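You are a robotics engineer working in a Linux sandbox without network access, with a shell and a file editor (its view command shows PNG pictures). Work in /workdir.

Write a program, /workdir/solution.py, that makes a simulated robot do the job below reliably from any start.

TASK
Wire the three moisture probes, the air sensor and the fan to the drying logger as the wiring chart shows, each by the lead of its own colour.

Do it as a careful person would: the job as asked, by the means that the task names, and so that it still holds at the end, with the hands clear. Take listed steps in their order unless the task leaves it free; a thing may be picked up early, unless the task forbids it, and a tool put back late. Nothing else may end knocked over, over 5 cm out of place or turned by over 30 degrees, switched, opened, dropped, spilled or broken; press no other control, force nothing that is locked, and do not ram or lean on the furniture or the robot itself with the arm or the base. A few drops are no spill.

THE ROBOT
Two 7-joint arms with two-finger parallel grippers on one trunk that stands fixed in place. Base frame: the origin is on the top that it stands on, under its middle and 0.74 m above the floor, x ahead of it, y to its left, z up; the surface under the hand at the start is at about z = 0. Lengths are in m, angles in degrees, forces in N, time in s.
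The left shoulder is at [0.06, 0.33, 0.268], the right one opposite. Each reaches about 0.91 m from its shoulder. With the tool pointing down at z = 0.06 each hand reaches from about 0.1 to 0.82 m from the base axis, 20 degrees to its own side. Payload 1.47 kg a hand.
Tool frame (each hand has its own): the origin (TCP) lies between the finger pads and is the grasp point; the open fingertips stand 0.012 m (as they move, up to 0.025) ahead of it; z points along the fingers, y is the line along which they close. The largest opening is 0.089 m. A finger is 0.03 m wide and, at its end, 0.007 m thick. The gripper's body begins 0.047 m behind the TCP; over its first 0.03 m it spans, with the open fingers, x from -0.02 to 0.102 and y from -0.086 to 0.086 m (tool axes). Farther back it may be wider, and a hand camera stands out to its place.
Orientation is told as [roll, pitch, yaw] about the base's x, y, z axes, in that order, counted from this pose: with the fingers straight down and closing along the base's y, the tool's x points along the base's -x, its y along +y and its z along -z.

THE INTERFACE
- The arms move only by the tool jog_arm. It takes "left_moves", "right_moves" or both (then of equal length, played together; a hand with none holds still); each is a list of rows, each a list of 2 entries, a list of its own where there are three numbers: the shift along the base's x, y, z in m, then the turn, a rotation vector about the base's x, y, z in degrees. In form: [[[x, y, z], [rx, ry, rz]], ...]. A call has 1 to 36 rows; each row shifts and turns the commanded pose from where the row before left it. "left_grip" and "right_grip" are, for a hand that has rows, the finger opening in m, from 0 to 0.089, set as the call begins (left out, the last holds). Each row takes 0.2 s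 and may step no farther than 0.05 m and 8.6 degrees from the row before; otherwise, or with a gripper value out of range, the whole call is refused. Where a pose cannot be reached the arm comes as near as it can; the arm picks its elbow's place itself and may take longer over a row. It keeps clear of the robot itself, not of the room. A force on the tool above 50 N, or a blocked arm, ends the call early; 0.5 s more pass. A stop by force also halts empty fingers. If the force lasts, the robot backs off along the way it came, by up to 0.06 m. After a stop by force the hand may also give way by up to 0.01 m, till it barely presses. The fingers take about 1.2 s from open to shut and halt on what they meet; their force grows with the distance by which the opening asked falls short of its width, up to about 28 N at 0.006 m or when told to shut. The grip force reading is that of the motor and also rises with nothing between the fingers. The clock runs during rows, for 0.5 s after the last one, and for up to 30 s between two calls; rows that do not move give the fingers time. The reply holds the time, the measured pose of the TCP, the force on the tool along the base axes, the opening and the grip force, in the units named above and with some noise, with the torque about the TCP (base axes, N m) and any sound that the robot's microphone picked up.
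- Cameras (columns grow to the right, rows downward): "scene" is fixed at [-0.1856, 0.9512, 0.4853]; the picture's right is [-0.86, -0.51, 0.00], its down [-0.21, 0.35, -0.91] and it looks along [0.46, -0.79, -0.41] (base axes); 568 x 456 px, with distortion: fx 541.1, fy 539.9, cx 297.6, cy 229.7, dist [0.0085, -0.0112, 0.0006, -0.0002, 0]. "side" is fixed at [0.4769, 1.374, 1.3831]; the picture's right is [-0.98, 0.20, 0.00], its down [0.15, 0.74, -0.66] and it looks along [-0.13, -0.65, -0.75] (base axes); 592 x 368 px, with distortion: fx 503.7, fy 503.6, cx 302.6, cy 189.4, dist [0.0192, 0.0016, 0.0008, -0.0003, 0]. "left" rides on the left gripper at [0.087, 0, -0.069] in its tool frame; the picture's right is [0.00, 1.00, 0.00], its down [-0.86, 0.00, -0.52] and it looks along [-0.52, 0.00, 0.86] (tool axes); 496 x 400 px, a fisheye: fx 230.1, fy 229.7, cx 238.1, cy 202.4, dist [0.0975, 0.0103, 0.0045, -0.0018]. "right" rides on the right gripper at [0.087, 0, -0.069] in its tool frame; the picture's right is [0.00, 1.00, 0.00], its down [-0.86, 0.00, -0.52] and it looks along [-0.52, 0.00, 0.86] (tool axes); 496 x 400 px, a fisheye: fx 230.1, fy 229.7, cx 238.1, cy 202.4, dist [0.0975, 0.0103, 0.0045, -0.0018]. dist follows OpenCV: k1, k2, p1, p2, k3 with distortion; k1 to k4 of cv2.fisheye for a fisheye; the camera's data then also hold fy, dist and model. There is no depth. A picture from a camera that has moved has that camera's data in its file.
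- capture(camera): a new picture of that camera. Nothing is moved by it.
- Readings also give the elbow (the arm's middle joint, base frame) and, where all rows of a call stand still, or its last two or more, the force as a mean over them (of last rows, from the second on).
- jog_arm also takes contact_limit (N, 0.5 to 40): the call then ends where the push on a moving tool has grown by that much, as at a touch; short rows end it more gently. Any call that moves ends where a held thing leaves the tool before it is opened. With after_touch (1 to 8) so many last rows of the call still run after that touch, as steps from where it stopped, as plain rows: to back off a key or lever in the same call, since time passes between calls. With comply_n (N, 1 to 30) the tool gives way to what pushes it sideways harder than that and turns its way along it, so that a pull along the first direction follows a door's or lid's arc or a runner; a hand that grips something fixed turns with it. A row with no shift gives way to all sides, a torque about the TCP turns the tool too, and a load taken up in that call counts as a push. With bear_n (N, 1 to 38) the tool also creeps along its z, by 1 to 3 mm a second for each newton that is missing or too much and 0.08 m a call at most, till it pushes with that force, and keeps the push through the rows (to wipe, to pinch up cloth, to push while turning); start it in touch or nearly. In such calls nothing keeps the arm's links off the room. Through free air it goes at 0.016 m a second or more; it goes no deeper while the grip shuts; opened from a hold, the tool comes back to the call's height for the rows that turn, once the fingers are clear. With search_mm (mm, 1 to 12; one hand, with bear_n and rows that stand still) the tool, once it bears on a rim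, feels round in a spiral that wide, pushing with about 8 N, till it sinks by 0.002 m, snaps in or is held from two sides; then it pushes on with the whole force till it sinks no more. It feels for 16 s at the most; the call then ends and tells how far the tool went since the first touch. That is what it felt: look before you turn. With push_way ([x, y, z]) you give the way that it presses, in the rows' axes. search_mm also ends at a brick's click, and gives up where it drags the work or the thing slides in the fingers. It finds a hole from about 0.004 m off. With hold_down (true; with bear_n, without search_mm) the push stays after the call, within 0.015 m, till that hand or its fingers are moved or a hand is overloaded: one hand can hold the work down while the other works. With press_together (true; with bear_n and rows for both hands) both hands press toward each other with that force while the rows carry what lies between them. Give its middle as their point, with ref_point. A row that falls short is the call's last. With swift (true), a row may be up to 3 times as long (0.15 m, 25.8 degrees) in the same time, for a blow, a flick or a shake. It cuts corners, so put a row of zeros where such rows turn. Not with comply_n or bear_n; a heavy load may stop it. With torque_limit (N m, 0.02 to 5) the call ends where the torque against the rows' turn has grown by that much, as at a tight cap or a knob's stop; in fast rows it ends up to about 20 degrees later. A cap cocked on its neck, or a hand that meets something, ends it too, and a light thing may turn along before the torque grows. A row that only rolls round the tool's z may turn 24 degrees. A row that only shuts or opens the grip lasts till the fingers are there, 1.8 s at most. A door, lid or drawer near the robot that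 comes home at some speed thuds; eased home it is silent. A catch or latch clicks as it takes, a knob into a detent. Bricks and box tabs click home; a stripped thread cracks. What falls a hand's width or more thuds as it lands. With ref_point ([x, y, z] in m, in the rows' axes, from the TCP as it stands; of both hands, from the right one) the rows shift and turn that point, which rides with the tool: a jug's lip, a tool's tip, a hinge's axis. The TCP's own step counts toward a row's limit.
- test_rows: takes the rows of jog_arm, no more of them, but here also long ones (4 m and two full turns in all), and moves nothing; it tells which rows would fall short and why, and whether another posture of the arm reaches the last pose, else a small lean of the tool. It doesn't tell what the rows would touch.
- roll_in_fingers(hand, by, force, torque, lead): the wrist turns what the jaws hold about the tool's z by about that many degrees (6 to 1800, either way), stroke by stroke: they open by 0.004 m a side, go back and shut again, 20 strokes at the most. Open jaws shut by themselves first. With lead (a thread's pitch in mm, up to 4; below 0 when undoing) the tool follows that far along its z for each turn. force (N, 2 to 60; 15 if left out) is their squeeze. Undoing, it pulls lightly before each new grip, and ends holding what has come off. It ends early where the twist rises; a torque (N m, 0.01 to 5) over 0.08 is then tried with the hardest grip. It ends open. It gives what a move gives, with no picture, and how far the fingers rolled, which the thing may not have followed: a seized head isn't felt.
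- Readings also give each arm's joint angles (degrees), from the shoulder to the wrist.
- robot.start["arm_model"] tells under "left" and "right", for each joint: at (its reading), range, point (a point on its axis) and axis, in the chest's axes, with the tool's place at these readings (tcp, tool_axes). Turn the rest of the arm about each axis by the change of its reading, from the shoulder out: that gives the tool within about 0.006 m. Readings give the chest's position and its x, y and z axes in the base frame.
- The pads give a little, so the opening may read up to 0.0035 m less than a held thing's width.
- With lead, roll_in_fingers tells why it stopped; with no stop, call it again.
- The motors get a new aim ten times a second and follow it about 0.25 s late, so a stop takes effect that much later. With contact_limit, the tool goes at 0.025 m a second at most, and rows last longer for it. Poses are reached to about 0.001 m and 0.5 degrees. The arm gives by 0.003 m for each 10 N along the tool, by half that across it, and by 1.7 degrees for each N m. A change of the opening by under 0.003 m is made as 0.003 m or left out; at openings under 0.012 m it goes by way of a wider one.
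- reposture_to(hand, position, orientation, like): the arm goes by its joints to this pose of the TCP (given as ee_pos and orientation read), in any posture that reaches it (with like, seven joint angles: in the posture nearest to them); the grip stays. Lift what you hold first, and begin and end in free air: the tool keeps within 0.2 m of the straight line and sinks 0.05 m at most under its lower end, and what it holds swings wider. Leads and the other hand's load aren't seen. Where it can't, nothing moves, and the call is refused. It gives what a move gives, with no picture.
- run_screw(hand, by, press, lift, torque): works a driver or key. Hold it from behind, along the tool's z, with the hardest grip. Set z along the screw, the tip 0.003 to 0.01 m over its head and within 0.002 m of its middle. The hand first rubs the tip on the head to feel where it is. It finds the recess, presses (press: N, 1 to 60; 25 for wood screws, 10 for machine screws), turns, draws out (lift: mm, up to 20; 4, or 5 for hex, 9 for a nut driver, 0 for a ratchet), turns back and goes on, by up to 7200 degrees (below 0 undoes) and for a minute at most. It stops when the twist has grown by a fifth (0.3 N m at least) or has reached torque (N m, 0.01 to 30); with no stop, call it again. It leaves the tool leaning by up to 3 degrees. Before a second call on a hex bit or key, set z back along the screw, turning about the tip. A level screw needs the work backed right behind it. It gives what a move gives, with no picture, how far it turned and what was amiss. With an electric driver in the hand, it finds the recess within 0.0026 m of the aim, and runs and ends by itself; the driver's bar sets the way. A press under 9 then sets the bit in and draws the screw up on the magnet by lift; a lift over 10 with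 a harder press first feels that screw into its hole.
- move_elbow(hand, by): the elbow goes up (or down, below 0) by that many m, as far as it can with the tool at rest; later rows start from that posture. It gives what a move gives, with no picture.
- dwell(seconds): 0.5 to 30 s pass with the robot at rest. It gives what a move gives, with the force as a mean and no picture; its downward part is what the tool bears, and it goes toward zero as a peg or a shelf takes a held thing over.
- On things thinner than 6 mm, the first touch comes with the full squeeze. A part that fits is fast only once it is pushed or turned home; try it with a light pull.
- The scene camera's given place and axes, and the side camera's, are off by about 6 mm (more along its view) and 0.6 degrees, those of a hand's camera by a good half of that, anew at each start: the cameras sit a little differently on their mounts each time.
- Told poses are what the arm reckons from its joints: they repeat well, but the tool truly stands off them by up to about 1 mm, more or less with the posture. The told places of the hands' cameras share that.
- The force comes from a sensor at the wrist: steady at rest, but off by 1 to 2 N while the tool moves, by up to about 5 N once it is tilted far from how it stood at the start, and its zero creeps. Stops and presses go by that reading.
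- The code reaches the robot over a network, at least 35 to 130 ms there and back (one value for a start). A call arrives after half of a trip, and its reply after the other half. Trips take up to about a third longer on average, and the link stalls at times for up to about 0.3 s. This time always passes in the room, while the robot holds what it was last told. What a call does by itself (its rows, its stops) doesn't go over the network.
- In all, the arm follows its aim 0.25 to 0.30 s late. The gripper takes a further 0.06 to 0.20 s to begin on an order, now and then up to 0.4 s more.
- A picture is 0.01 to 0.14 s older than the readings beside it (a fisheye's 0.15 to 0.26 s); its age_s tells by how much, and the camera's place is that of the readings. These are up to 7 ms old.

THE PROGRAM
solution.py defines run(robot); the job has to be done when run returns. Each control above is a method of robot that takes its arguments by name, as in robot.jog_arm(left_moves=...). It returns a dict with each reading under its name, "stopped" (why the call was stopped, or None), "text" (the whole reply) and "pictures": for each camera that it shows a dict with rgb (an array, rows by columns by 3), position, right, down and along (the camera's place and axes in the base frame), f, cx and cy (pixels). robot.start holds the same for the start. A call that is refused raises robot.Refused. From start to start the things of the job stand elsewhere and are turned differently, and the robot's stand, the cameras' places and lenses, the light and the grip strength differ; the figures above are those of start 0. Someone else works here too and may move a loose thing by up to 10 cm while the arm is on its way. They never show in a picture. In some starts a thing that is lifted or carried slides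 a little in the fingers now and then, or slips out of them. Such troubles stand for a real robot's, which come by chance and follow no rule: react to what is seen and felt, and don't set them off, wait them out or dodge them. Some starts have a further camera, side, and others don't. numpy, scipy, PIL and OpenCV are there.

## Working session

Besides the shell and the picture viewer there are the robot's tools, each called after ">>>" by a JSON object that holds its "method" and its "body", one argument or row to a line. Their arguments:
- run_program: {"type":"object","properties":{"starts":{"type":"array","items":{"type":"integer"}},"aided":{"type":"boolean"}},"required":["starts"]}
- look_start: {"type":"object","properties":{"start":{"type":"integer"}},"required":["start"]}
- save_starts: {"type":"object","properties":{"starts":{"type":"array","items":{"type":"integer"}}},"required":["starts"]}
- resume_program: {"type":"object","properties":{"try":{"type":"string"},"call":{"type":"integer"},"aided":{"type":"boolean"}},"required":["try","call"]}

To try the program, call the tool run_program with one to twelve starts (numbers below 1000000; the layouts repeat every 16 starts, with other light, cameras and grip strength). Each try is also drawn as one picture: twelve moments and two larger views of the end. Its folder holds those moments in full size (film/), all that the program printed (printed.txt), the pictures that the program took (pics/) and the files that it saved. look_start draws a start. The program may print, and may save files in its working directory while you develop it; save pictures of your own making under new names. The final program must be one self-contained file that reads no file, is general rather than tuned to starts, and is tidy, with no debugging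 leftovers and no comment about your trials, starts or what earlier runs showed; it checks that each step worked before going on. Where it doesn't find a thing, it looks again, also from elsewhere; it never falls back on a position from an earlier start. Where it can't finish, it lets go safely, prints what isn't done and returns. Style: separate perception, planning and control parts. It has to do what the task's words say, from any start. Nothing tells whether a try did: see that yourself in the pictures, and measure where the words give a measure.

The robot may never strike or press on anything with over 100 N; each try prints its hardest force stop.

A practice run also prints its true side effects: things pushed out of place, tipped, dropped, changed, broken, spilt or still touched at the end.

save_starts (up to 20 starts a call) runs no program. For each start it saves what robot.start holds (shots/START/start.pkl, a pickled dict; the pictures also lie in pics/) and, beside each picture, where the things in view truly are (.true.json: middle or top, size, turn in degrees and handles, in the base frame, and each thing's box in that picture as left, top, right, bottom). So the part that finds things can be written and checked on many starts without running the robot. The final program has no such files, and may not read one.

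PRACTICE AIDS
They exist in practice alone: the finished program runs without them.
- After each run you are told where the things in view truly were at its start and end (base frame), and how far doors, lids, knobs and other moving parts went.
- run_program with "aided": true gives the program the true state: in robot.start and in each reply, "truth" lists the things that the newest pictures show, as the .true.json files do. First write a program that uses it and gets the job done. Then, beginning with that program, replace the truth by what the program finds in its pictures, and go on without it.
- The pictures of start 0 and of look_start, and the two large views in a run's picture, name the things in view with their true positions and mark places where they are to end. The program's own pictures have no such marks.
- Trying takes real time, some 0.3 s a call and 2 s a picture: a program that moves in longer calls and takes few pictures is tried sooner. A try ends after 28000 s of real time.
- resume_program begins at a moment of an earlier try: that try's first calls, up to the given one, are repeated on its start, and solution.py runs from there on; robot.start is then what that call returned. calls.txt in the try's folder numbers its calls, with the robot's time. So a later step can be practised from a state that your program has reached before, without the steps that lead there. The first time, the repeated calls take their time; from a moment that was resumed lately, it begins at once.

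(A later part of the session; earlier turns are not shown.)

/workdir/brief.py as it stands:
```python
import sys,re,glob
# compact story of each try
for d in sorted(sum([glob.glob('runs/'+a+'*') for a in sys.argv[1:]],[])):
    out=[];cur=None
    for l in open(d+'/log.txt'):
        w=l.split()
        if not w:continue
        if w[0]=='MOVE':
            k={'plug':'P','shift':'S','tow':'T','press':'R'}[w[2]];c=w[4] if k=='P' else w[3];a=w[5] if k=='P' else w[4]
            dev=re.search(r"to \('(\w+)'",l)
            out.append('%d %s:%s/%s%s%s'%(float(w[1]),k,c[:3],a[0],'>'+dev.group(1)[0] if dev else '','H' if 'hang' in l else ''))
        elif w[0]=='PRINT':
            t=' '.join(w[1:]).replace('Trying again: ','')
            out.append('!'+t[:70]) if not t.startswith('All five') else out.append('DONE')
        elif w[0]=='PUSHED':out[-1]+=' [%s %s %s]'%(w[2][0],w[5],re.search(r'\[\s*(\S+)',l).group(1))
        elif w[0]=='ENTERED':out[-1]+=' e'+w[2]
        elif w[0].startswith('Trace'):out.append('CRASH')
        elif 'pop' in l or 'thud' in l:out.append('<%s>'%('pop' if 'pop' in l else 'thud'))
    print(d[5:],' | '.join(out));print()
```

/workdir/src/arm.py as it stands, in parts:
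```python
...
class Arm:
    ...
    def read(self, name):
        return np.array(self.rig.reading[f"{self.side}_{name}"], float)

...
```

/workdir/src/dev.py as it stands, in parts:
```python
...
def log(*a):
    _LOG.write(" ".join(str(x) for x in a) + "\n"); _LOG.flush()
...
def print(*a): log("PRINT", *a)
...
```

```bash
cd /workdir && cat src/see3.py src/see4.py
```

```text
# ----------------------------------------------------------------------------
# Perception: the leads on the table
# ----------------------------------------------------------------------------
BODY_RADIUS, BODY_LENGTH = 0.00725, 0.030
PIN_LENGTH = {colour: 0.0095 if colour == "black" else 0.030 for colour in COLOURS}
TINTS = {"red": (1.0, 0.03), "yellow": (0.36, -0.81), "blue": (-0.21, 0.58)}  # log red/green, blue/green over the table's
LIGHTNESS = {"white": 0.52, "black": -0.7}
BARE = len(COLOURS)
CLEAN, AMONG_CABLES, COVERED = range(3)
LEAST_SCORE = 0.6


class Shares:
    """A view taken apart: for each pixel, how much of each lead's colour it holds and whether it is bare table."""

    def __init__(self, view):
        self.view = view
        logs = np.log(cv2.GaussianBlur(view.rgb, (0, 0), 0.6) + 6.0)
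        smooth = cv2.GaussianBlur(logs, (0, 0), 1.5)
        greenness = smooth[..., 1] - (smooth[..., 0] + smooth[..., 2]) / 2
        table = (greenness > 0.07) & (greenness < 0.22) & (np.abs(smooth[..., 0] - smooth[..., 2]) < 0.25)
        weight = cv2.erode(table.astype(np.float32), disc(2))[..., None]
        sums = cv2.resize(np.dstack([logs * weight, weight]), None, fx=0.25, fy=0.25, interpolation=cv2.INTER_AREA)
        sums = cv2.GaussianBlur(sums, (0, 0), 3) + 0.02 * cv2.GaussianBlur(sums, (0, 0), 12) + 1e-4 * sums.mean(axis=(0, 1))
        logs -= cv2.resize(sums[..., :3] / (sums[..., 3:] + 1e-12), logs.shape[1::-1])
        tint, lightness = logs[..., [0, 2]] - logs[..., 1:2], logs[..., 1]
        strength = np.linalg.norm(tint, axis=2)
        layers = {}
        for colour, pure in TINTS.items():
            along = tint @ pure / np.linalg.norm(pure)
            layers[colour] = np.where(along > 0.86 * strength, along / np.linalg.norm(pure), 0.0)
        tinted = np.clip((np.max(list(layers.values()), axis=0) - 0.3) / 0.15, 0.0, 1.0)
        for colour, pure in LIGHTNESS.items():
            layers[colour] = (1.0 - tinted) * lightness / pure
        colours = np.clip(np.dstack([layers[colour] for colour in COLOURS]), 0.0, 1.0)
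        bare = (colours.max(axis=2) < 0.45) & (cv2.GaussianBlur(strength, (0, 0), 1.0) < 0.11)
        self.layers = np.dstack([colours, bare]).astype(np.float32)

    def at(self, points):
        """The shares at a grid of points (all zero where out of sight)."""
        pixels = self.view.project(points).astype(np.float32)
        shares = cv2.remap(self.layers, pixels[..., 0], pixels[..., 1], cv2.INTER_LINEAR)
        return shares * self.view.shows(pixels)[..., None]

    def around(self, centre, yaw, along, across):
        """The shares on a level patch in a plug's own axes, given in millimetres."""
        return self.at(grid(centre, heading(yaw) / 1000, heading(yaw + 90) / 1000, along, across))


@dataclass
class Plug:
    colour: str
    centre: np.ndarray  # of its body
    yaw: float  # the way its pin points
    score: float
    clutter: int = CLEAN


def plug_template(colour):
    """Weighted marks (along, across, layer, weight) that add up to about 1 on a plug."""
    own, black = COLOURS.index(colour), COLOURS.index("black")
    parts = [(range(-13, 16, 2), (-5, -2, 2, 5), own, 0.75),
             (range(-13, 16, 4), (-12, -10, 10, 12), own, -0.45),
             ((-20, -18, 19, 21), (-6, 6), own, -0.25),
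             ((-20, -18), (-1, 1), black, 0.15),
             ((-30, -34, -38), (0,), own, 0.15),
             ((28, 32, 36), (0,), own, -0.15)]
    return np.array([(a, n, layer, weight / len(along) / len(across))
                     for along, across, layer, weight in parts for a in along for n in across])


def fit_plug(shares, colour, centre, reach, yaws):
    """The plug that fits best within `reach` millimetres of a point."""
    marks, half = plug_template(colour), reach + 45
    span = np.arange(-half, half + 1)
    patch = shares.around(centre, 0.0, span, span)
    layers = marks[:, 2].astype(int)
    best, yaws = np.zeros(2), np.asarray(yaws, float)
    for shifts, turns in ((np.arange(-reach, reach + 1, 2.0), None), (np.arange(-2, 2.1, 0.5), np.arange(-8, 8.1, 2.0))):
        yaws = yaws if turns is None else yaw + turns
        places = (best[0] + shifts + 1j * (best[1] + shifts[:, None])).ravel()
        spots = places[:, None, None] + np.exp(1j * np.radians(yaws))[:, None] * (marks[:, 0] + 1j * marks[:, 1])
        scores = np.zeros(spots.shape[:2])
        for layer in set(layers):
            some = spots[..., layers == layer]
            scores += ndimage.map_coordinates(patch[..., layer], [some.imag + half, some.real + half], order=1) @ marks[layers == layer, 3]
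        place, turn = np.unravel_index(scores.argmax(), scores.shape)
        best, yaw = np.array([places[place].real, places[place].imag]), yaws[turn]
    return Plug(colour, centre + np.append(best, 0.0) / 1000, wrap(yaw), scores.max())


def clutter_at(shares, plug):
    """Whether the fingers can take a plug cleanly, only from above other cables, or not at all."""
    own = COLOURS.index(plug.colour)
    foreign = [layer for layer in range(BARE) if layer != own]
    body = shares.around(plug.centre, plug.yaw, np.arange(-11, 13), np.arange(-4, 5))
    if np.count_nonzero(body[..., foreign].max(axis=2) > 0.55) > 12:
        return COVERED
    clutter = CLEAN
    for side in (-1, 1):
        flank = shares.around(plug.centre, plug.yaw, np.arange(-19, 13), side * np.arange(7, 24))
        flank[:5, :, [own, COLOURS.index("black")]] = 0.0
        taken = (flank[..., :BARE].max(axis=2) > 0.6).astype(np.uint8)
        if cv2.erode(taken, disc(4), borderValue=0).any():
            return COVERED
        if np.count_nonzero(taken[:13]) > 12:
            clutter = AMONG_CABLES
    return clutter


def solid_cells(layers, colour, cell):
    """The cells of a map at which something as thick as a plug's body has this colour, the likeliest first."""
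    own, core = layers[..., COLOURS.index(colour)], disc(round(0.006 / cell))
    solid = cv2.filter2D(own, -1, core / core.sum()) - 0.5 * cv2.blur(own, (19, 19))
    solid[cv2.blur(layers[..., BARE], (35, 35)) < 0.25] = 0.0
    cells = []
    while len(cells) < 12 and solid.max() > 0.42:
        cells.append(np.unravel_index(solid.argmax(), solid.shape))
        cv2.circle(solid, cells[-1][::-1], 9, 0.0, -1)
    return cells


def protrusion(shares, row, socket):
    """How far the body of the socket's plug stands out from the face, or None where none is in it."""
    behind = np.arange(0.075, 0.008, -0.001)
    edges = shares.at(grid(socket.mouth, -row.ahead, row.left, behind, (-0.0045, 0.0045)))[..., COLOURS.index(socket.lead)]
    body = ndimage.binary_opening(edges.min(axis=0) > 0.45, np.ones(9))
    if not body.any():
        return None
    sight = socket.mouth - BODY_LENGTH * row.ahead - shares.view.place
    return behind[body.argmax()] - 0.8 * BODY_RADIUS * abs(sight @ row.ahead / sight[2])


def seating(shares, row, socket):
    out = protrusion(shares, row, socket)
    return "empty" if out is None else "partly" if out > BODY_LENGTH + 0.009 else "home"


def nearest_picture(pictures, point):
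    return min(pictures, key=lambda shares: np.linalg.norm(shares.view.place - point))


# ----------------------------------------------------------------------------
# Perception: the model of the bench
# ----------------------------------------------------------------------------
DEVICE_SIZES = {"red": (0.052, 0.09), "blue": (0.052, 0.09), "yellow": (0.060, 0.09), "logger": (0.042, 0.09),
                "white": (0.032, 0.15), "black": (0.048, 0.18)}  # room taken to each side of a socket, height
COLUMN_RADIUS = 0.07
CELL = 0.002


class Bench:
    """What stands on the table: the devices, the plugs in their sockets and the arms' columns."""

    def __init__(self, row, sockets, columns):
        self.row, self.sockets, self.columns = row, sockets, columns
        self.logger = [socket for socket in sockets if socket.device == "logger"]
        self.middle = np.mean([self.left_of(socket.mouth) for socket in self.logger])

    def left_of(self, point):
        return self.row.local(point)[1]

    def ends(self, colour):
        return [socket for socket in self.sockets if socket.lead == colour]

    def open_leads(self):
        return [colour for colour in COLOURS if any(socket.state != "home" for socket in self.ends(colour))]

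    def occupied(self, points, margin=0.0, plugs=True):
        ahead, left, height = np.moveaxis(self.row.local(points), -1, 0)
        taken = (ahead > 0.14) & (height < 0.36)
        for socket in self.sockets:
            half_width, top = DEVICE_SIZES[socket.device]
            aside = np.abs(left - self.left_of(socket.mouth)) - margin
            taken |= (ahead > -margin) & (aside < half_width) & (height < top + margin)
            if plugs and socket.state != "empty":
                taken |= (ahead > -0.06) & (aside < BODY_RADIUS) & (height < SOCKET_HEIGHT + BODY_RADIUS + margin)
        for column in self.columns:
            taken |= (np.linalg.norm(points[..., :2] - column[:2], axis=-1) < COLUMN_RADIUS + margin) & (height < 0.34)
        return taken

    def hides(self, view, points):
        """Which points on the table a view cannot see for what stands there."""
        rise = (view.place - points) / (view.place[2] - points[..., 2:])
        return np.any([self.occupied(points + height * rise, 0.002) for height in (0.0, 0.02, 0.04, 0.075, 0.12, 0.16)], axis=0)


class Table:
    """The table in front of the devices as a set of views shows it: a map and the loose plugs."""

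    def __init__(self, bench, pictures):
        self.bench, self.pictures = bench, pictures
        row = bench.row
        self.points = grid(row.point(0.0, bench.middle, 0.003), row.left, row.ahead,
                           np.arange(-0.66, 0.66, CELL), np.arange(-0.32, 0.04, CELL))
        self.layers = np.zeros((*self.points.shape[:2], BARE + 1), np.float32)
        nearest = np.full(self.points.shape[:2], np.inf)
        for shares in pictures:
            view = shares.view
            distance = np.linalg.norm(self.points - view.place, axis=2)
            better = (distance < nearest) & view.shows(view.project(self.points))
            better[better] = ~bench.hides(view, self.points[better])
            self.layers[better], nearest[better] = shares.at(self.points)[better], distance[better]
        self.plugs = {colour: self.loose_plugs(colour) for colour in bench.open_leads()}

    def loose_plugs(self, colour):
        found = []
        for cell in solid_cells(self.layers, colour, CELL):
            shares = nearest_picture(self.pictures, self.points[cell])
            plug = fit_plug(shares, colour, np.append(self.points[cell][:2], BODY_RADIUS), 12, np.arange(0, 360, 12))
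            if plug.score > LEAST_SCORE and not self.bench.hides(shares.view, plug.centre):
                plug.clutter = clutter_at(shares, plug)
                found.append(plug)
        found.sort(key=lambda plug: -plug.score)
        return [plug for k, plug in enumerate(found) if all(np.linalg.norm(plug.centre - other.centre) > 0.013 for other in found[:k])]

    def litter(self, leaving=None):
        """A coarse grid of places for a plug's body, and how littered each is once the lead `leaving` is lifted."""
        clear = self.layers[..., BARE]
        if leaving:
            clear = np.maximum(clear, cv2.dilate(self.layers[..., COLOURS.index(leaving)], disc(2)) > 0.4)
        litter = cv2.GaussianBlur(1.0 - clear, (0, 0), sigmaX=0.02 / CELL, sigmaY=0.022 / CELL)
        places = self.points[::5, ::5].reshape(-1, 3)
        return places + (BODY_RADIUS - places[:, 2:]) * UP, litter[::5, ::5].ravel()

    def cable_spots(self, colour):
        """Places, with the cable's direction, where a lead's cable lies straight and alone."""
        own = self.layers[..., COLOURS.index(colour)]
        others = np.delete(self.layers[..., :BARE], COLOURS.index(colour), axis=2).max(axis=2) > 0.7
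        alone = (cv2.blur(others.astype(np.float32), (17, 17)) < 0.01) & (cv2.blur(self.layers[..., BARE], (17, 17)) > 0.6)
        spots = []
        for row, column in np.argwhere(alone & (own > 0.45))[::3]:
            cells = np.argwhere(own[max(row - 8, 0):row + 9, max(column - 8, 0):column + 9] > 0.35)
            if len(cells) < 20 or min(row, column) < 8:
                continue
            spreads, directions = np.linalg.eigh(np.cov(CELL * cells.T))
            if spreads[0] < 0.002 ** 2 and spreads[1] > 0.008 ** 2:
                shift = CELL * (cells.mean(axis=0) - 8) @ [self.bench.row.ahead, self.bench.row.left]
                yaw = self.bench.row.yaw + math.degrees(math.atan2(directions[1, 1], directions[0, 1]))
                spots.append((self.points[row, column] + shift, yaw))
        return spots
```

```bash
cd /workdir && cat src/kinem.py && cat short.sh && cat ed.py
```

```text
# ----------------------------------------------------------------------------
# Geometry and kinematics
# ----------------------------------------------------------------------------
FINGERS_DOWN = np.diag([-1.0, 1.0, -1.0])
UP = np.array([0.0, 0.0, 1.0])
WRIST_TO_TCP = 0.247


def from_angles(roll, pitch, yaw):
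    return Rotation.from_euler("xyz", [roll, pitch, yaw], degrees=True).as_matrix() @ FINGERS_DOWN


def to_angles(axes):
    return Rotation.from_matrix(axes @ FINGERS_DOWN).as_euler("xyz", degrees=True)


def turn_between(start, end):
    """Rotation vector (degrees, base axes) that takes one set of axes to another."""
    return Rotation.from_matrix(end @ start.T).as_rotvec(degrees=True)


def turned(vector_deg):
    return Rotation.from_rotvec(vector_deg, degrees=True).as_matrix()


def heading(yaw):
    return np.array([math.cos(math.radians(yaw)), math.sin(math.radians(yaw)), 0.0])


def wrap(angle):
    return (angle + 180.0) % 360.0 - 180.0


@dataclass
class Pose:
    p: np.ndarray
    R: np.ndarray

    def shifted(self, by):
        return Pose(self.p + np.asarray(by, float), self.R)

    def at_height(self, z):
        return Pose(np.array([self.p[0], self.p[1], z]), self.R)

    def raised_to(self, z):
        return self.at_height(max(z, self.p[2]))

    def towards(self, other, share):
        return Pose(self.p + share * (other.p - self.p), turned(share * turn_between(self.R, other.R)) @ self.R)

    def place(self, points):
        return np.asarray(points) @ self.R.T + self.p


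def tool_pose(position, yaw=0.0, lean=0.0):
    """Fingers down, the camera behind the heading `yaw`, the hand leaning back by `lean`."""
    return Pose(np.array(position, float), from_angles(0.0, -lean, yaw))


def subdivide(corners, step=0.04, turn=8.0):
    """Poses along the straight legs between the corners, without the first corner."""
    poses = []
    for a, b in zip(corners, corners[1:]):
        n = max(1, math.ceil(np.linalg.norm(b.p - a.p) / step), math.ceil(np.linalg.norm(turn_between(a.R, b.R)) / turn))
        poses += [a.towards(b, k / n) for k in range(1, n + 1)]
    return poses


def distances(points, start, end):
    """From points to the line between start and end."""
    share = np.clip((points - start) @ (end - start) / np.sum((end - start) ** 2), 0.0, 1.0)
    return np.linalg.norm(points - start - share[..., None] * (end - start), axis=-1)


class Chain:
    """One arm's joints. Angles are in radians; the methods work on many postures at once."""

    def __init__(self, start, side):
        model = start["arm_model"][side]
        chest, axes = np.array(start["chest position"]), np.array(start["chest axes"])
        self.rest = np.radians(model["at"])
        self.low, self.high = np.radians(model["range"]).T
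        self.points = np.array(model["point"]) @ axes + chest
        self.axes = np.array(model["axis"]) @ axes
        self.axes /= np.linalg.norm(self.axes, axis=1, keepdims=True)
        self.tcp = np.array(model["tcp"]) @ axes + chest
        self.tool = (np.array(model["tool_axes"]) @ axes).T
        self.cross = np.cross(np.eye(3), self.axes[:, None, :])
        self.shoulder = self.points[0]
        other = self.shoulder * [1, -1, 1]
        self.poles = [(self.shoulder * [1, 1, 0], self.shoulder + 0.03 * UP), (other * [1, 1, 0], other),  # the columns
                      (other, other + [0.05, 0.09 * np.sign(other[1]), 0.29]),  # the parked arm
                      (np.array([-0.1, 0.0, 0.0]), np.array([-0.2, 0.0, 0.9]))]  # the mast
        self.seeds = np.random.default_rng(0).uniform(-1, 1, (160, 7)) * [1.8, 0.8, 1.4, 0.8, 3.0, 1.2, 3.0]
        self.seeds[:, 3] += 2.2

    def forward(self, q):
        n = len(q)
        R, t = np.tile(np.eye(3), (n, 1, 1)), np.zeros((n, 3))
        points, axes = np.empty((n, 7, 3)), np.empty((n, 7, 3))
        for i, K in enumerate(self.cross):
            points[:, i], axes[:, i] = R @ self.points[i] + t, R @ self.axes[i]
            angle = (q[:, i] - self.rest[i])[:, None, None]
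            R = R @ (np.eye(3) + np.sin(angle) * K + (1 - np.cos(angle)) * (K @ K))
            t = points[:, i] - R @ self.points[i]
        return R @ self.tcp + t, R @ self.tool, points, axes

    def solve(self, position, orientation, q, rounds=25):
        """The postures next to q that reach the pose(s), and which of them do."""
        margin = math.radians(5.0)
        q = np.clip(q, self.low + margin, self.high - margin)
        for k in range(rounds + 1):
            p, R, points, axes = self.forward(q)
            twist = Rotation.from_matrix(orientation @ R.transpose(0, 2, 1)).as_rotvec()
            error = np.hstack([position - p, 0.3 * twist])
            size = np.linalg.norm(error, axis=1)
            if k == rounds or size.max() < 1e-4:
                return q, size < 5e-4
            J = np.concatenate([np.cross(axes, p[:, None] - points), 0.3 * axes], axis=2)
            step = (J @ np.linalg.solve(J.transpose(0, 2, 1) @ J + 1e-4 * np.eye(6), error[..., None]))[..., 0]
            step *= np.minimum(1.0, 0.5 / (np.abs(step).max(axis=1, keepdims=True) + 1e-9))
            q = np.clip(q + step, self.low + margin, self.high - margin)

    def awkwardness(self, q):
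        """Grows as the elbow sinks, a joint nears its stop or the wrist straightens or nears the robot itself."""
        p, R, points, _ = self.forward(q)
        room = np.degrees(np.minimum(q - self.low, self.high - q))
        comfort = np.array([50.0, 25.0, 50.0, 12.0, 20.0, 20.0, 25.0])
        stops = (np.clip(1 - room / comfort, 0, 1) ** 2).sum(axis=1)
        elbow = np.clip(self.shoulder[2] + 0.29 - points[:, 3, 2], 0, None)
        wrist = np.stack([points[:, 4], p - WRIST_TO_TCP * R[:, :, 2]])
        crowding = np.clip(0.225 - np.min([distances(wrist, *pole) for pole in self.poles], axis=(0, 1)), 0, None) / 0.045
        straight = np.clip(1 - np.abs(q[:, 5]) / 0.3, 0, 1)
        return 2.0 * stops + 6.0 * elbow + 0.6 * straight + crowding ** 2 + 0.1 * q[:, 2] ** 2 + 0.2 * (q[:, 5] < 0)

    def eased(self, pose, q, stride):
        """Each posture swivelled by at most `stride` to wherever it is least awkward."""
        p, _, points, axes = self.forward(q)
        swivel = np.linalg.svd(np.concatenate([np.cross(axes, p[:, None] - points), axes], axis=2))[0][:, :, 6]
        tries, reached = self.solve(pose.p, pose.R, np.vstack([q, q + stride * swivel, q - stride * swivel]), 4)
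        cost = np.where(reached, self.awkwardness(tries), np.inf).reshape(3, -1)
        cost[1:] += 0.1 * stride
        best, each = cost.argmin(axis=0), np.arange(len(q))
        return tries.reshape(3, -1, 7)[best, each], cost[best, each]

    def postures(self, pose):
        """Distinct postures for a pose."""
        q, reached = self.solve(pose.p, pose.R, self.seeds, 30)
        q = q[reached]
        for stride in (0.4, 0.2) if len(q) else ():
            q = self.eased(pose, q, stride)[0]
        return q[np.unique(np.round(q / 0.35), axis=0, return_index=True)[1]]

    def track(self, poses, q):
        """From one of the postures q at poses[0], the least awkward smooth run through all: (run, cost)."""
        if not len(q):
            return None, np.inf
        runs, worst = q[:, None], self.awkwardness(q)
        total = worst.copy()
        for pose in poses[1:]:
            q, cost = self.eased(pose, self.solve(pose.p, pose.R, runs[:, -1], 6)[0], 0.15)
            jump = np.abs(q - runs[:, -1]).max(axis=1)
            keep = np.isfinite(cost) & (jump < 0.6)
            if not keep.any():
                return None, np.inf
            runs = np.concatenate([runs, q[:, None]], axis=1)[keep]
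            worst, total = np.maximum(worst, cost)[keep], (total + cost + jump)[keep]
        score = 0.5 * worst + 0.5 * total / len(poses)
        return runs[score.argmin()], score.min()

    def route(self, poses):
        """The best smooth run through the poses, with a free choice of the first posture: (run, cost)."""
        ahead, cost = self.track(poses, self.postures(poses[0]))
        if cost < 0.6:
            return ahead, cost
        back, back_cost = self.track(poses[::-1], self.postures(poses[-1]))
        return (back[::-1], back_cost) if back_cost < cost else (ahead, cost)
python3 brief.py "$@" | sed -E 's/something lies under (the )?fingers at (the )?/under /g; s/the //g; s/ plug//g; s/was held up: [^|]*/SNAG /g; s/is not held squarely./unsq/g; s/is not where it was seen./notthere/g; s/did not find its socket./NOSOCK/g; s/reposture_to was refused[^|]*/REFUSED /g; s/ e[0-9.]+ \[T [^]]*\]/ ok/g; s/ e[0-9.]+ \[F [^]]*\] \[T [^]]*\]/ okR/g; s/ \| !/!/g; s/ +\|/|/g; s/\| /|/g'
def sub(f,a,b):
    f='src/%s.py'%f;s=open(f).read();assert s.count(a)==1,(f,a,s.count(a));open(f,'w').write(s.replace(a,b))
def cut(f,a,b,new):
    f='src/%s.py'%f;s=open(f).read();i=s.index(a);j=s.index(b,i) if b else len(s);open(f,'w').write(s[:i]+new+s[j:])
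```

```bash
cd /workdir && bash short.sh 013 | cut -c1-1800; ls runs/013_start27 | head -40; nproc; free -g
```

```text
013_start19 208 P:bla/r>l ok|327 P:bla/r>b ok|467 P:whi/r>l ok|610 P:whi/r>w ok!A view is left out: REFUSED|779 P:blu/l>b ok|882 P:blu/l>l!REFUSED|948 S:blu/l!REFUSED|1014 P:blu/r>l!right arm cannot get there.|1067 S:blu/r!right arm cannot get there.|1134 P:blu/l>l!REFUSED|1198 T:blu/l!left hand SNAG|1279 T:blu/l|1378 P:blu/l>l

013_start20 196 P:yel/r>l ok|331 P:yel/l>y ok|488 P:bla/r>lH ok|637 P:bla/r>b ok|774 P:blu/l>b ok|916 P:blu/l>l!left fingers closed to 2.7 mm.|1000 T:blu/l!REFUSED|1070 P:whi/l>lH e12.0

013_start21 194 P:whi/r>l ok|345 P:whi/r>w ok|501 P:red/r>lH ok|689 P:red/l>r ok|826 P:blu/l>b ok|957 P:yel/r>l ok|1097 P:yel/r>y!yellow unsq|1218 P:yel/l>y!yellow unsq|1304 P:yel/r>y ok|1438 P:bla/r>lH ok|1653 P:bla/r>b okR|1882 T:blu/l!under blue cable.|2026 T:blu/r!under blue cable.|2158 T:blu/r!under blue cable.|2304 T:blu/l!under blue cable.|2443 T:blu/r!right hand SNAG|2529 T:blu/l!under blue cable.|2663 T:blu/r!under blue cable.|2797 T:blu/l!under blue cable.|2940 T:blu/l!under blue cable.|3070 T:blu/r!under blue cable.|3202 T:blu/r!under blue cable.|3268 T:blu/l!under blue cable.|3336 T:blu/r!under blue cable.!Giving up: no way was found to take hold of remaining leads.!Not wired: blue lead(s).

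013_start22 204 P:bla/r>l ok|314 T:bla/r|414 P:bla/r>b ok|555 P:whi/l>l ok|684 P:whi/l>w ok|837 P:red/l>lH ok|1014 P:red/l>r ok|1168 P:blu/l>b ok|1322 P:blu/l>l!under blue.|1402 S:blu/l!under blue.|1489 P:blu/l>l!under blue.|1575 S:blu/l!under blue.|1658 P:blu/r>l!under blue.|1735 T:blu/l|1848 P:blu/l>l!under blue.|1943 S:blu/l!under blue.|2034 P:blu/l>l!under blue.|2127 T:blu/l!A view is left out: REFUSED 

013_start23 171 P:bla/l>lH ok|343 P:bla/r>b ok|471 P:whi/l>l ok|627 P:whi/l>w okR|825 P:blu/l>b ok|971 P:blu/l>l!blue unsq|1082 P:blu/l>l ok|1218 P:red/l>lH ok|1440 P:red/l>r ok|1592 P:yel/r>l ok|1755 P:yel/l>y!left hand SNAG|1880 P:yel/l>y!left hand SNAG|2036 S:yel/l|2146 P:yel/l>y!yellow unsq|2245 P:yel/l>y ok|DONE

013_start25 187 P:bla/l>l ok|298 T:bla/l|390 P:bla/r>b!under black.|454 S:bla/r!under black.|527 P:bla/l>b okR|645 P:whi/l>l ok|792 P:whi/l>w ok|951 P:blu/l>b ok|1083 P:blu/l>l!blue unsq|1201 P:blu/l>l ok|1407 P:yel/l>yH!under yellow.|1491 P:red/l>lH ok|1711 P:red/l>r!under red.|1796 T:red/l|1903 P:red/l>r!under red.|1993 S:red/l!under red.|2074 S:red/r!right hand SNAG|2207 P:red/l>r!red unsq|2310 T:red/r|2402 T:red/r!right hand SNAG|2513 P:red/l>r ok|2700 P:yel/l>l ok|2871 S:yel/r|2967 P:yel/l>y ok|DONE

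013_start26 186 P:red/l>l ok|328 P:red/l>r ok|473 P:bla/l>l ok|602 P:bla/l>b ok|742 P:whi/l>lH!white notthere|819 S:whi/l|923 P:blu/l>bH ok|1207 P:blu/l>l

013_start27 209 P:bla/r>l ok|350 P:bla/r>b ok|473 P:whi/r>l ok|640 P:whi/r>w ok|802 P:blu/l>b ok|928 P:blu/l>l ok|1086 P:red/r>lH ok|1256 P:red/l>r ok|1407 P:yel/r>l ok|1580 P:yel/r>y!under yellow.|1672 S:yel/r!REFUSED|1757 P:yel/r>y!REFUSED!A view is left out: REFUSED|1833 S:yel/r!REFUSED|1919 T:yel/r!under yellow cable.|2019 P:yel/r>y!yellow unsq|2158 P:yel/l>y!yellow NOSOCK|2622 P:yel/l>y!yellow NOSOCK|3121 S:yel/l|3235 P:yel/l>y!under yellow.|3315 T:yel/l!left hand SNAG|3426 P:yel/l>y ok|DONE

013_start28 205 P:bla/r>l ok|325 P:bla/r>b ok|462 P:whi/r>l ok|590 P:whi/r>w ok|761 P:blu/l>b ok|879 P:blu/l>l!blue unsq|961 S:blu/l|1066 P:blu/r>l ok|1186 P:red/l>lH!left hand SNAG|1268 P:red/r>lH!red unsq|1362 P:yel/r>l ok|1536 P:yel/r>y ok|1706 S:red/l!red notthere|1769 S:red/r!right hand SNAG|1878 T:blu/l|1979 T:blu/r!under blue cable.|2049 T:blu/l!under blue cable.|2128 T:blu/r!under blue cable.|2229 T:blu/r!under blue cable.|2314 T:blu/l!under blue cable.|2394 T:blu/l!left hand SNAG|2502 T:blu/r!right hand SNAG|2605 T:blu/l!left hand SNAG|2704 P:red/r>lH!red unsq|2813 P:red/l>rH ok|3058 P:red/l>l ok|3256 T:blu/r!right hand SNAG|3357 T:blu/l!left hand SNAG|3440 T:blu/r!right hand SNAG|3531 T:blu/l!left hand SNAG|3629 T:blu/l!left hand SNAG|3724 T:blu/r!right hand SNAG|3809 T:blu/r!under blue cable.|3886 T:blu/l!left hand SNAG|3969 T:blu/l!left hand SNAG|4058 T:blu/r!under blue cable.|4130 T:blu/l!left fingers closed to 0.0 mm.|4204 T:blu/r!right hand SNAG|4292 T:blu/l!left hand SNAG|4376 T:blu/r!right hand SNAG!Not wired: blue lead(s).

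013_start29 177 P:bla/l>lH ok|350 P:bla/r>b okR|516 P:whi/l>l ok|656 P:whi/l>w ok|803 P:blu/l>b ok|943 P:blu/l>l!blue unsq|1044 P:blu/l>l ok|1245 P:red/l>lH!red notthere|1323 S:red/l!red notthere|1402 P:yel/l>lH!left hand SNAG|1506 P:red/l>rH!red notthere|1586 P:yel/r>lH ok|1811 P:yel/l>y ok|2009 T:red/l!under red cable.|2093 S:red/r!red notthere|2159 T:red/r!under red cable.|2274 P:red/l>lH!red notthere|2335 T:red/l|2449 P:red/r>l!red NOSOCK|2991 P:red/l>lH e12.1 [F 13.0 -24.2] [F -17.2 -35.]|3339 R:red/l>l [F -17.8 -33.3]|3503 P:red/l>r ok|3701 R:red/r>l [F 8.4 0.2]|3796 T:red/l!under red cable.|3877 T:red/l!left hand SNAG|3995 T:red/l!left hand SNAG!A view is left out: REFUSED|4111 T:red/l!left fingers closed to 0.0 mm.|4195 T:red/l!left fingers closed to 0.0 mm.|4281 T:red/l!left hand SNAG!A view is left out: REFUSED|4400 S:red/l!red notthere|4478 P:red/r>l!REFUSED|4539 S:red/l!red notthere|4611 P:red/r>l!REFUSED|4672 S:red/l!red notthere|4748 T:red/l!under red cable.|4831 P:red/l>l!red notthere|4906 T:red/l!REFUSED|4985 P:red/r>l!REFUSED|5050 T:red/l!left hand SNAG|5161 P:red/l>l!red unsq!Not wired: red lead(s).

013_start30 !A view is left out: left arm was stopped: stopped (left hand):|197 P:bla/r>b e3.9 [F 12.5 -22.7] [F -9.5 -9.3]|371 R:bla/r>b [T -15.6 -21.1]|474 P:bla/r>l ok!A view is left out: REFUSED|596 P:whi/r>l ok|777 T:whi/r!under white cable.|848 S:whi/r!under white.|927 P:red/r>lH!red unsq|1028 T:whi/r!under white cable.|1118 P:blu/r>b ok|1252 P:blu/r>l ok|1418 S:red/r|1547 T:whi/r!under white cable.|1637 P:red/r>rH ok|1852 P:whi/r>w e12.3 [F 32.8 -3.1] [F 9.0 -0.1]|2230 P:red/r>l ok|2452 P:whi/r>w okR|2688 P:yel/r>lH ok|2905 P:yel/r>y ok|DONE

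013_start31 197 P:bla/r>l ok|304 T:bla/l!left hand SNAG|396 T:bla/r|487 P:bla/r>b ok|626 P:whi/l>l ok|762 P:whi/l>w okR|966 P:blu/l>b ok|1113 P:blu/l>l!blue unsq|1203 S:blu/l!left hand SNAG|1305 P:blu/r>l ok|1442 P:red/l>lH!red notthere|1508 P:yel/r>lH ok|1721 P:yel/l>y ok|1896 P:red/r>lH!red unsq|1993 P:red/r>lH ok|2224 P:red/l>r ok|DONE

bench.pkl
calls.txt
film
film.png
log.txt
map01.png
map02.png
map03.png
map04.png
map05.png
map06.png
map07.png
map08.png
map09.png
map10.png
map11.png
map12.png
map13.png
map14.png
map15.png
map16.png
map17.png
map18.png
map19.png
map20.png
map21.png
map22.png
pics
printed.txt
solution.py
2
               total        used        free      shared  buff/cache   available
Mem:               3           0           3           0           0           3
Swap:              0           0           0
```

```bash
cd /workdir && cat brief.py ctx.py montage.py t17.py t15.py t18.py | head -220
```

```text
import sys,re,glob
# compact story of each try
for d in sorted(sum([glob.glob('runs/'+a+'*') for a in sys.argv[1:]],[])):
    out=[];cur=None
    for l in open(d+'/log.txt'):
        w=l.split()
        if not w:continue
        if w[0]=='MOVE':
            k={'plug':'P','shift':'S','tow':'T','press':'R'}[w[2]];c=w[4] if k=='P' else w[3];a=w[5] if k=='P' else w[4]
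            dev=re.search(r"to \('(\w+)'",l)
            out.append('%d %s:%s/%s%s%s'%(float(w[1]),k,c[:3],a[0],'>'+dev.group(1)[0] if dev else '','H' if 'hang' in l else ''))
        elif w[0]=='PRINT':
            t=' '.join(w[1:]).replace('Trying again: ','')
            out.append('!'+t[:70]) if not t.startswith('All five') else out.append('DONE')
        elif w[0]=='PUSHED':out[-1]+=' [%s %s %s]'%(w[2][0],w[5],re.search(r'\[\s*(\S+)',l).group(1))
        elif w[0]=='ENTERED':out[-1]+=' e'+w[2]
        elif w[0].startswith('Trace'):out.append('CRASH')
        elif 'pop' in l or 'thud' in l:out.append('<%s>'%('pop' if 'pop' in l else 'thud'))
    print(d[5:],' | '.join(out));print()
import sys,re,glob
# ctx.py run pattern before [max]
pat,n=sys.argv[2],int(sys.argv[3]);mx=int(sys.argv[4]) if len(sys.argv)>4 else 99;k=0
def sh(l):
    l=re.sub(r'\s+',' ',l);l=l.replace(', ',',').replace("'",'').replace('contact_limit','lim').replace('stopped in row','STOP').replace('the force on the tool ','')
    if '-j' not in sys.argv:l=re.sub(r'\[(-?\d+,){6}-?\d+\]','',l)
    return l[:190]
for d in sorted(glob.glob('runs/'+sys.argv[1]+'*')):
    L=open(d+'/log.txt').read().split('\n')
    for i,l in enumerate(L):
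        if re.search(pat,l) and k<mx:
            k+=1;print('--',d[5:],i);print('\n'.join(sh(x) for x in L[i-n:i+1]))
import sys,cv2,numpy as np
def montage(files,out,cols,scale=1.0,labels=None):
    ims=[cv2.imread(f) if isinstance(f,str) else f for f in files]
    ims=[cv2.resize(i,None,fx=scale,fy=scale,interpolation=cv2.INTER_CUBIC if scale>1 else cv2.INTER_AREA) for i in ims]
    H=max(i.shape[0] for i in ims);W=max(i.shape[1] for i in ims)
    rows=(len(ims)+cols-1)//cols
    M=np.zeros((rows*H,cols*W,3),np.uint8)
    for k,i in enumerate(ims):
        r,c=divmod(k,cols);M[r*H:r*H+i.shape[0],c*W:c*W+i.shape[1]]=i
        t=labels[k] if labels else (files[k][-30:] if isinstance(files[k],str) else str(k))
        cv2.putText(M,t,(c*W+4,r*H+14),0,0.45,(0,255,255),1)
    cv2.imwrite(out,M)
if __name__=='__main__':
    montage(sys.argv[4:],sys.argv[1],int(sys.argv[2]),float(sys.argv[3]))
import sys;L=sys.argv[1:];sys.argv=sys.argv[:1]
from t15 import *
for s in map(int,L):
    tb=table(s);P=Planner(tb,arms,[]);U=P.urgencies();print(s,U)
    for c in U:
        ms=list(P.moves(c));ms.sort(key=lambda m:m.cost);m=ms[0]
        h=m.grasp.at_height(HOVER)
        print('  ',c,[(p.centre[:2].round(2).tolist(),p.clutter,least_lean(tb.bench,p)) for p in P.loose(c)],m.kind,round(m.cost,2),[round(P.cost_with(m,a)+a.chain.route([h]+subdivide([h,m.grasp,*m.path],.06,12.))[1],2) for a in arms])
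from t14 import *
loadsrc('see1','see2','see3','see4','plan')
import t14
from model import MODEL
class A:
    def __init__(s,h): s.side=h;s.chain=Chain(MODEL,h);s.outward=np.sign(s.chain.shoulder[1])
arms=[A('left'),A('right')]
for s in map(int,sys.argv[1:]):
    tb=table(s);t0=time.time();out=[]
    for k in range(5):
        m=Planner(tb,arms,[]).best_move()
        if m is None:out.append('None');break
        out.append('%s:%s/%s/%s%s%s'%(m.colour[:3],m.kind[0],m.arm.side[0],int(m.lean),'H' if max(c.p[2] for c in m.path)>.6 else '','' if not m.socket else m.socket.device[0].upper()))
        for so in tb.bench.ends(m.colour):so.state='home'
        del tb.plugs[m.colour]
    print(s,*out,round(time.time()-t0))
# control flow against a kinematic stand-in
import sys;sys.argv=sys.argv[:1]
from t15 import *
loadsrc('see1','see2','see3','see4','plan','arm','job')
class Fake:
    class Refused(Exception):pass
    def __init__(s):
        s.c={h:Chain(MODEL,h) for h in('left','right')};s.q={h:s.c[h].rest[None].copy() for h in s.c};s.w={h:.089 for h in s.c};s.n=0;s.stop=None
        s.start=dict(MODEL,**s.r())
    def P(s,h):
        p,R,_,_=s.c[h].forward(s.q[h]);return Pose(p[0],R[0])
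    def r(s,stopped=None):
        d=dict(text='',stopped=stopped)
        for h in s.c:
            P=s.P(h);d.update({h+'_ee_pos':P.p,h+'_orientation':to_angles(P.R),h+'_force':[0,0,0],h+'_torque':[0,0,0],h+'_width':s.w[h],h+'_joint angles':np.degrees(s.q[h][0])})
        return d
    def jog_arm(s,contact_limit=None,**k):
        h='left' if 'left_moves' in k else 'right';P=s.P(h)
        if h+'_grip' in k:s.w[h]=k[h+'_grip'] or s.shut
        for a,b in k[h+'_moves']:
            P=Pose(P.p+a,turned(b)@P.R);s.q[h]=s.c[h].solve(P.p,P.R,s.q[h])[0]
            if s.stop and contact_limit==5 and P.p[2]>s.stop:s.stop=None;return s.r('snag')
        return s.r()
    def reposture_to(s,hand,position,orientation,like):
        s.q[hand]=s.c[hand].solve(np.array(position),from_angles(*orientation),np.radians([like]))[0];return s.r()
for shut,stop in((.0144,None),(.018,None),(.0144,.5),(.0144,.08),(.001,None)):
    f=Fake();f.shut,f.stop=shut,stop;j=Job(f);j.table=tb=table(8);j.bench=tb.bench
    m=Planner(tb,j.arms,[]).best_move();j.look=lambda arm:nearest_picture(tb.pictures,m.plug.centre).view
    lg=m.arm.let_go;m.arm.let_go=lambda:(print('let go at',m.arm.pose.p),lg())
    j.perform(m);print(m.kind,m.colour,m.socket.state)
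m.socket.state='partly';m=Planner(tb,j.arms,[]).best_move();j.perform(m);print(m.kind,m.socket.state)
```

```bash
cd /workdir && python3 montage.py tmp/m.png 2 1.3 runs/013_start21/map01.png runs/013_start21/map11.png runs/013_start29/map01.png runs/013_start29/map08.png runs/013_start27/map01.png runs/013_start27/map10.png runs/013_start30/map01.png runs/013_start30/map07.png runs/013_start22/map01.png runs/013_start22/map09.png
```

```text
(no output)
```

View /workdir/tmp/m.png

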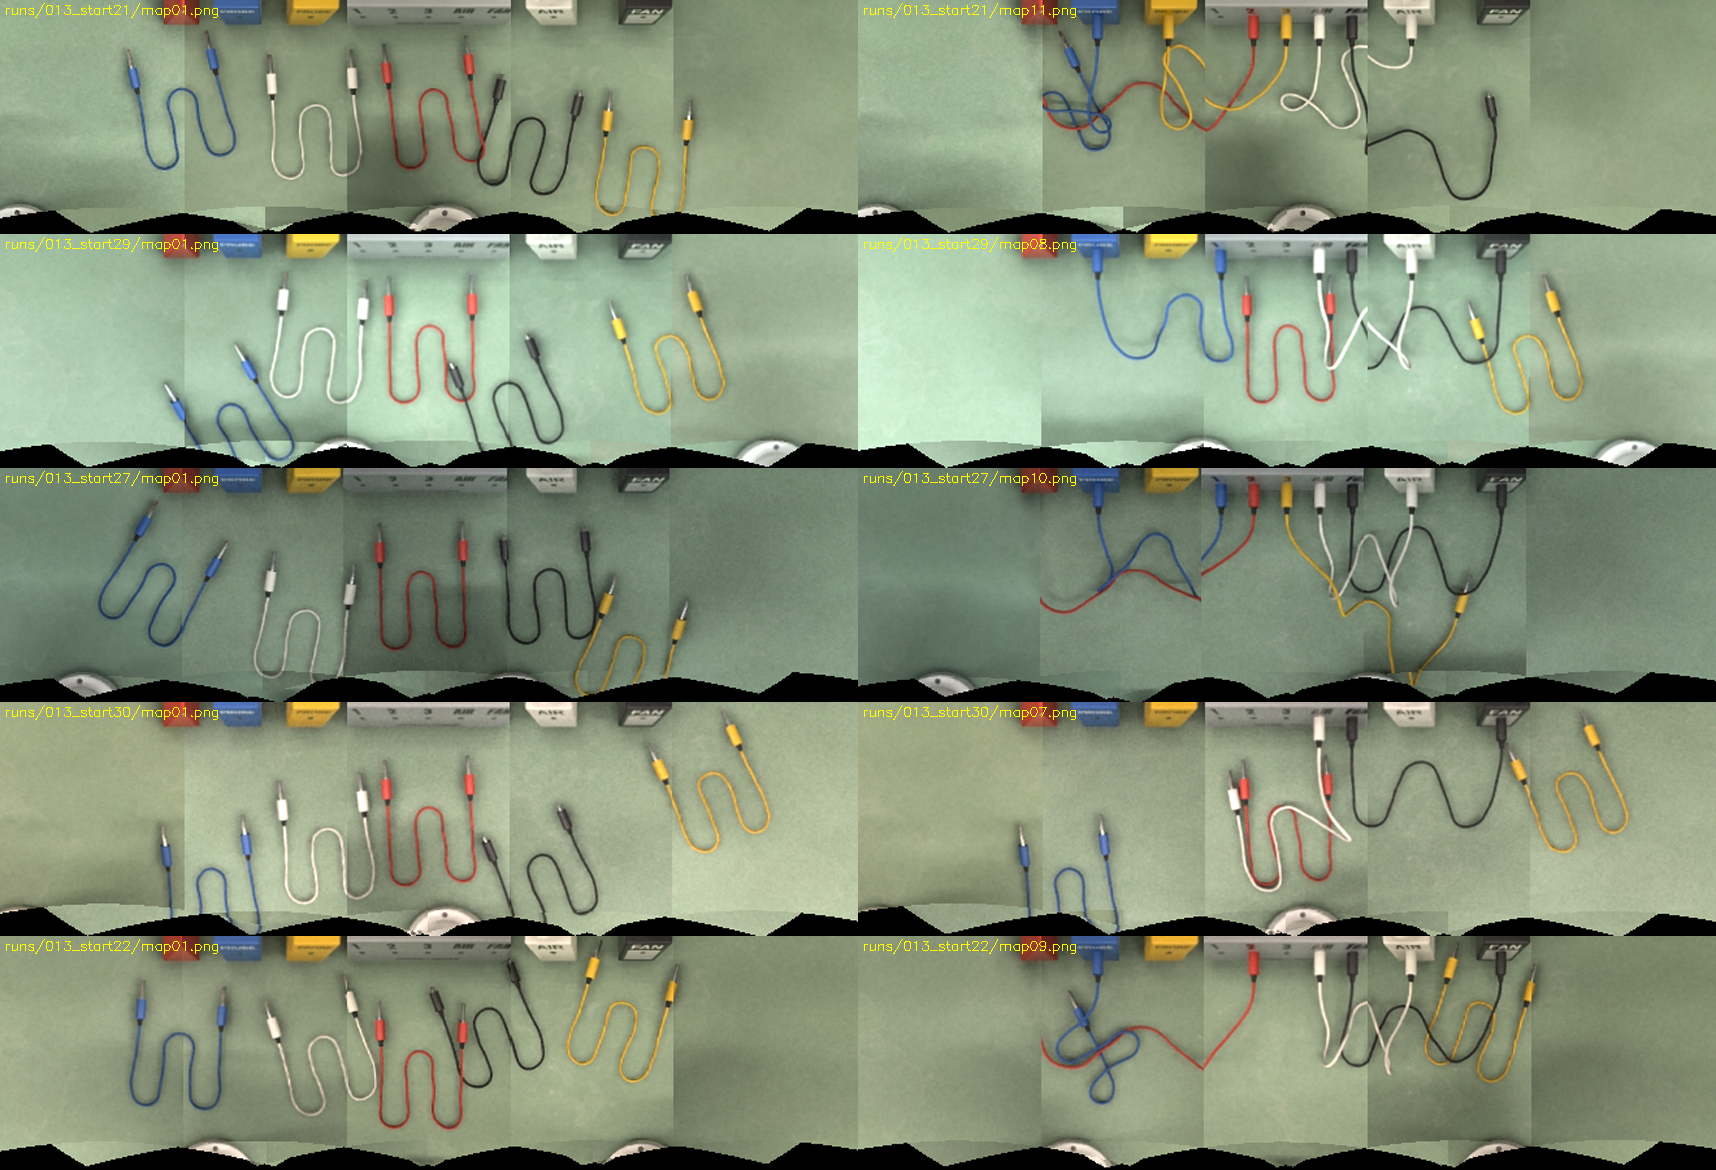

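```bash
cd /workdir && python3 - <<'E'
import re,glob
for d in sorted(glob.glob('runs/013*')):
    L=open(d+'/log.txt').read().split('\n');mv=None
    for i,l in enumerate(L):
        if l.startswith('MOVE'): mv=l
        if 'held up' in l and 'tow' not in mv:
            w=mv.split();print(d[-2:],w[1],w[2:6],'H' if 'hang' in mv else '',re.sub(r'\s+',' ',L[i-1])[:110], re.search(r'stopped in row.*',L[i-1]).group(0)[:70])
E
python3 ctx.py 013_start22 'lies under' 4 2; python3 ctx.py 013_start25 'lies under' 4 3
```

```text
23 1755.2 ['plug', 'in', 'yellow', 'left']   jog l 1800.9 [0.3238, 0.1783, 0.2195] [-0.2, -13.9, -18.0] F [1.1, -3.3, -2.8] w 0.0143 [-37, -28, 50, 133, - stopped in row 4 (left hand): the force on the tool changed by as much
23 1880.5 ['plug', 'in', 'yellow', 'left']   jog l 1924.6 [0.2665, 0.1758, 0.1945] [-0.1, -0.2, -8.0] F [2.3, -3.6, -2.5] w 0.0139 [-40, -26, 60, 135, -15 stopped in row 2 (left hand): the force on the tool changed by as much
25 2074.1 ['shift', 'red', 'right', 'lean']   jog r 2142.9 [0.2899, 0.0317, 0.0442] [-0.2, 0.3, 85.9] F [1.8, -1.5, -1.8] w 0.0145 [87, 41, -43, 103, -145, stopped in row 1 (right hand): the force on the tool changed by as muc
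28 1186.7 ['plug', 'in', 'red', 'left'] H  jog l 1220.6 [0.3023, 0.0808, 0.1385] [-0.2, 0.0, -1.7] F [0.4, 0.5, -0.5] w 0.0139 [60, -17, -14, 150, -5, 4 stopped in row 4 (left hand): the force on the tool changed by as much
28 1769.9 ['shift', 'red', 'right', 'lean']   jog r 1809.6 [0.3027, 0.0823, 0.1745] [-0.1, 0.1, -1.9] F [-0.4, -0.8, -2.2] w 0.0145 [57, 5, 2, 120, 0, 55,  stopped in row 1 (right hand): the force on the tool changed by as muc
29 1402.3 ['plug', 'in', 'yellow', 'left'] H  jog l 1450.3 [0.2666, -0.0939, 0.2561] [0.2, -0.3, 4.6] F [1.5, 0.8, -4.7] w 0.0145 [56, -1, 8, 113, 0, 68, - stopped in row 4 (left hand): the force on the tool changed by as much
31 1203.5 ['shift', 'blue', 'left', 'lean']   jog l 1238.8 [0.3096, 0.281, 0.0949] [-0.1, 0.3, 41.7] F [4.3, 0.2, -5.8] w 0.0152 [41, -36, -35, 168, -28, 4 stopped in row 3 (left hand): the held thing left the tool; the comman
-- 013_start22 797
CLOSE blue [0.3143 0.3137 0.0073] 26.0 0.91 1
 jog l 1347.5 [0.3054,0.309,0.1198] [0.0,-14.0,26.0] F [0.2,0.23,-0.49] w 0.0261  
 jog l 1351.8 [0.3065,0.3088,0.0431] [-0.2,-14.1,26.0] F [1.4,-0.1,1.4] w 0.0261  {lim: 3.0} STOP 3 (left hand): changed by as much as was asked; the commanded pose now li 
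 jog l 1353.0 [0.3054,0.3093,0.0439] [-0.1,-14.1,26.0] F [0.9,-0.2,0.4] w 0.0261  
PRINT Trying again: something lies under the fingers at the blue plug.
-- 013_start22 853
CLOSE blue [0.3143 0.3137 0.0073] 28.0 0.92 1
 jog l 1431.1 [0.3065,0.3093,0.1201] [0.1,-14.0,27.9] F [0.25,0.33,-0.71] w 0.0257  
 jog l 1435.5 [0.3062,0.3091,0.043] [0.0,-14.1,28.0] F [1.1,0.1,0.9] w 0.0257  {lim: 3.0} STOP 3 (left hand): changed by as much as was asked; the commanded pose now li 
 jog l 1436.7 [0.3062,0.3091,0.0435] [0.0,-14.1,27.9] F [0.6,0.2,0.3] w 0.0257  
PRINT Trying again: something lies under the fingers at the blue plug.
-- 013_start25 253
CLOSE black [ 0.3323 -0.0077 0.0073] 20.0 0.86 1
 jog r 408.0 [0.3213,-0.0121,0.1202] [0.1,-22.1,19.7] F [-0.24,-0.62,-0.18] w 0.0256  
 jog r 412.3 [0.3216,-0.0117,0.04] [0.1,-22.1,19.7] F [-0.2,-0.6,0.2] w 0.0256  {lim: 3.0} STOP 3 (right hand): changed by as much as was asked; the commanded pose now l 
 jog r 413.3 [0.3213,-0.0116,0.041] [0.1,-22.1,19.7] F [-0.4,-0.6,-0.1] w 0.0256  
PRINT Trying again: something lies under the fingers at the black plug.
-- 013_start25 298
CLOSE black [ 0.3308 -0.0077 0.0073] 20.0 0.93 1
 jog r 481.3 [0.3268,-0.0098,0.12] [0.0,0.1,20.1] F [0.25,0.01,-0.17] w 0.026  
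 jog r 485.6 [0.3278,-0.0092,0.037] [0.0,0.1,20.1] F [0.3,0.1,-0.4] w 0.026  {lim: 3.0} STOP 3 (right hand): changed by as much as was asked; the commanded pose now l 
 jog r 486.7 [0.3276,-0.0092,0.0377] [0.0,0.1,20.1] F [0.2,-0.2,-0.4] w 0.026  
PRINT Trying again: something lies under the fingers at the black plug.
-- 013_start25 862
CLOSE yellow [ 0.2368 -0.0641 0.0073] -8.0 0.92 1
 jog l 1440.3 [0.2324,-0.0636,0.1199] [0.0,-0.1,-7.9] F [-0.38,-0.12,-0.26] w 0.0256  
 jog l 1444.9 [0.2325,-0.0642,0.0379] [0.0,-0.1,-7.9] F [-0.1,-0.3,0.4] w 0.026  {lim: 3.0} STOP 3 (left hand): changed by as much as was asked; the commanded pose now li 
 jog l 1446.2 [0.2327,-0.0635,0.0379] [0.0,-0.1,-7.9] F [-0.3,-0.2,0.5] w 0.026  
PRINT Trying again: something lies under the fingers at the yellow plug.
```

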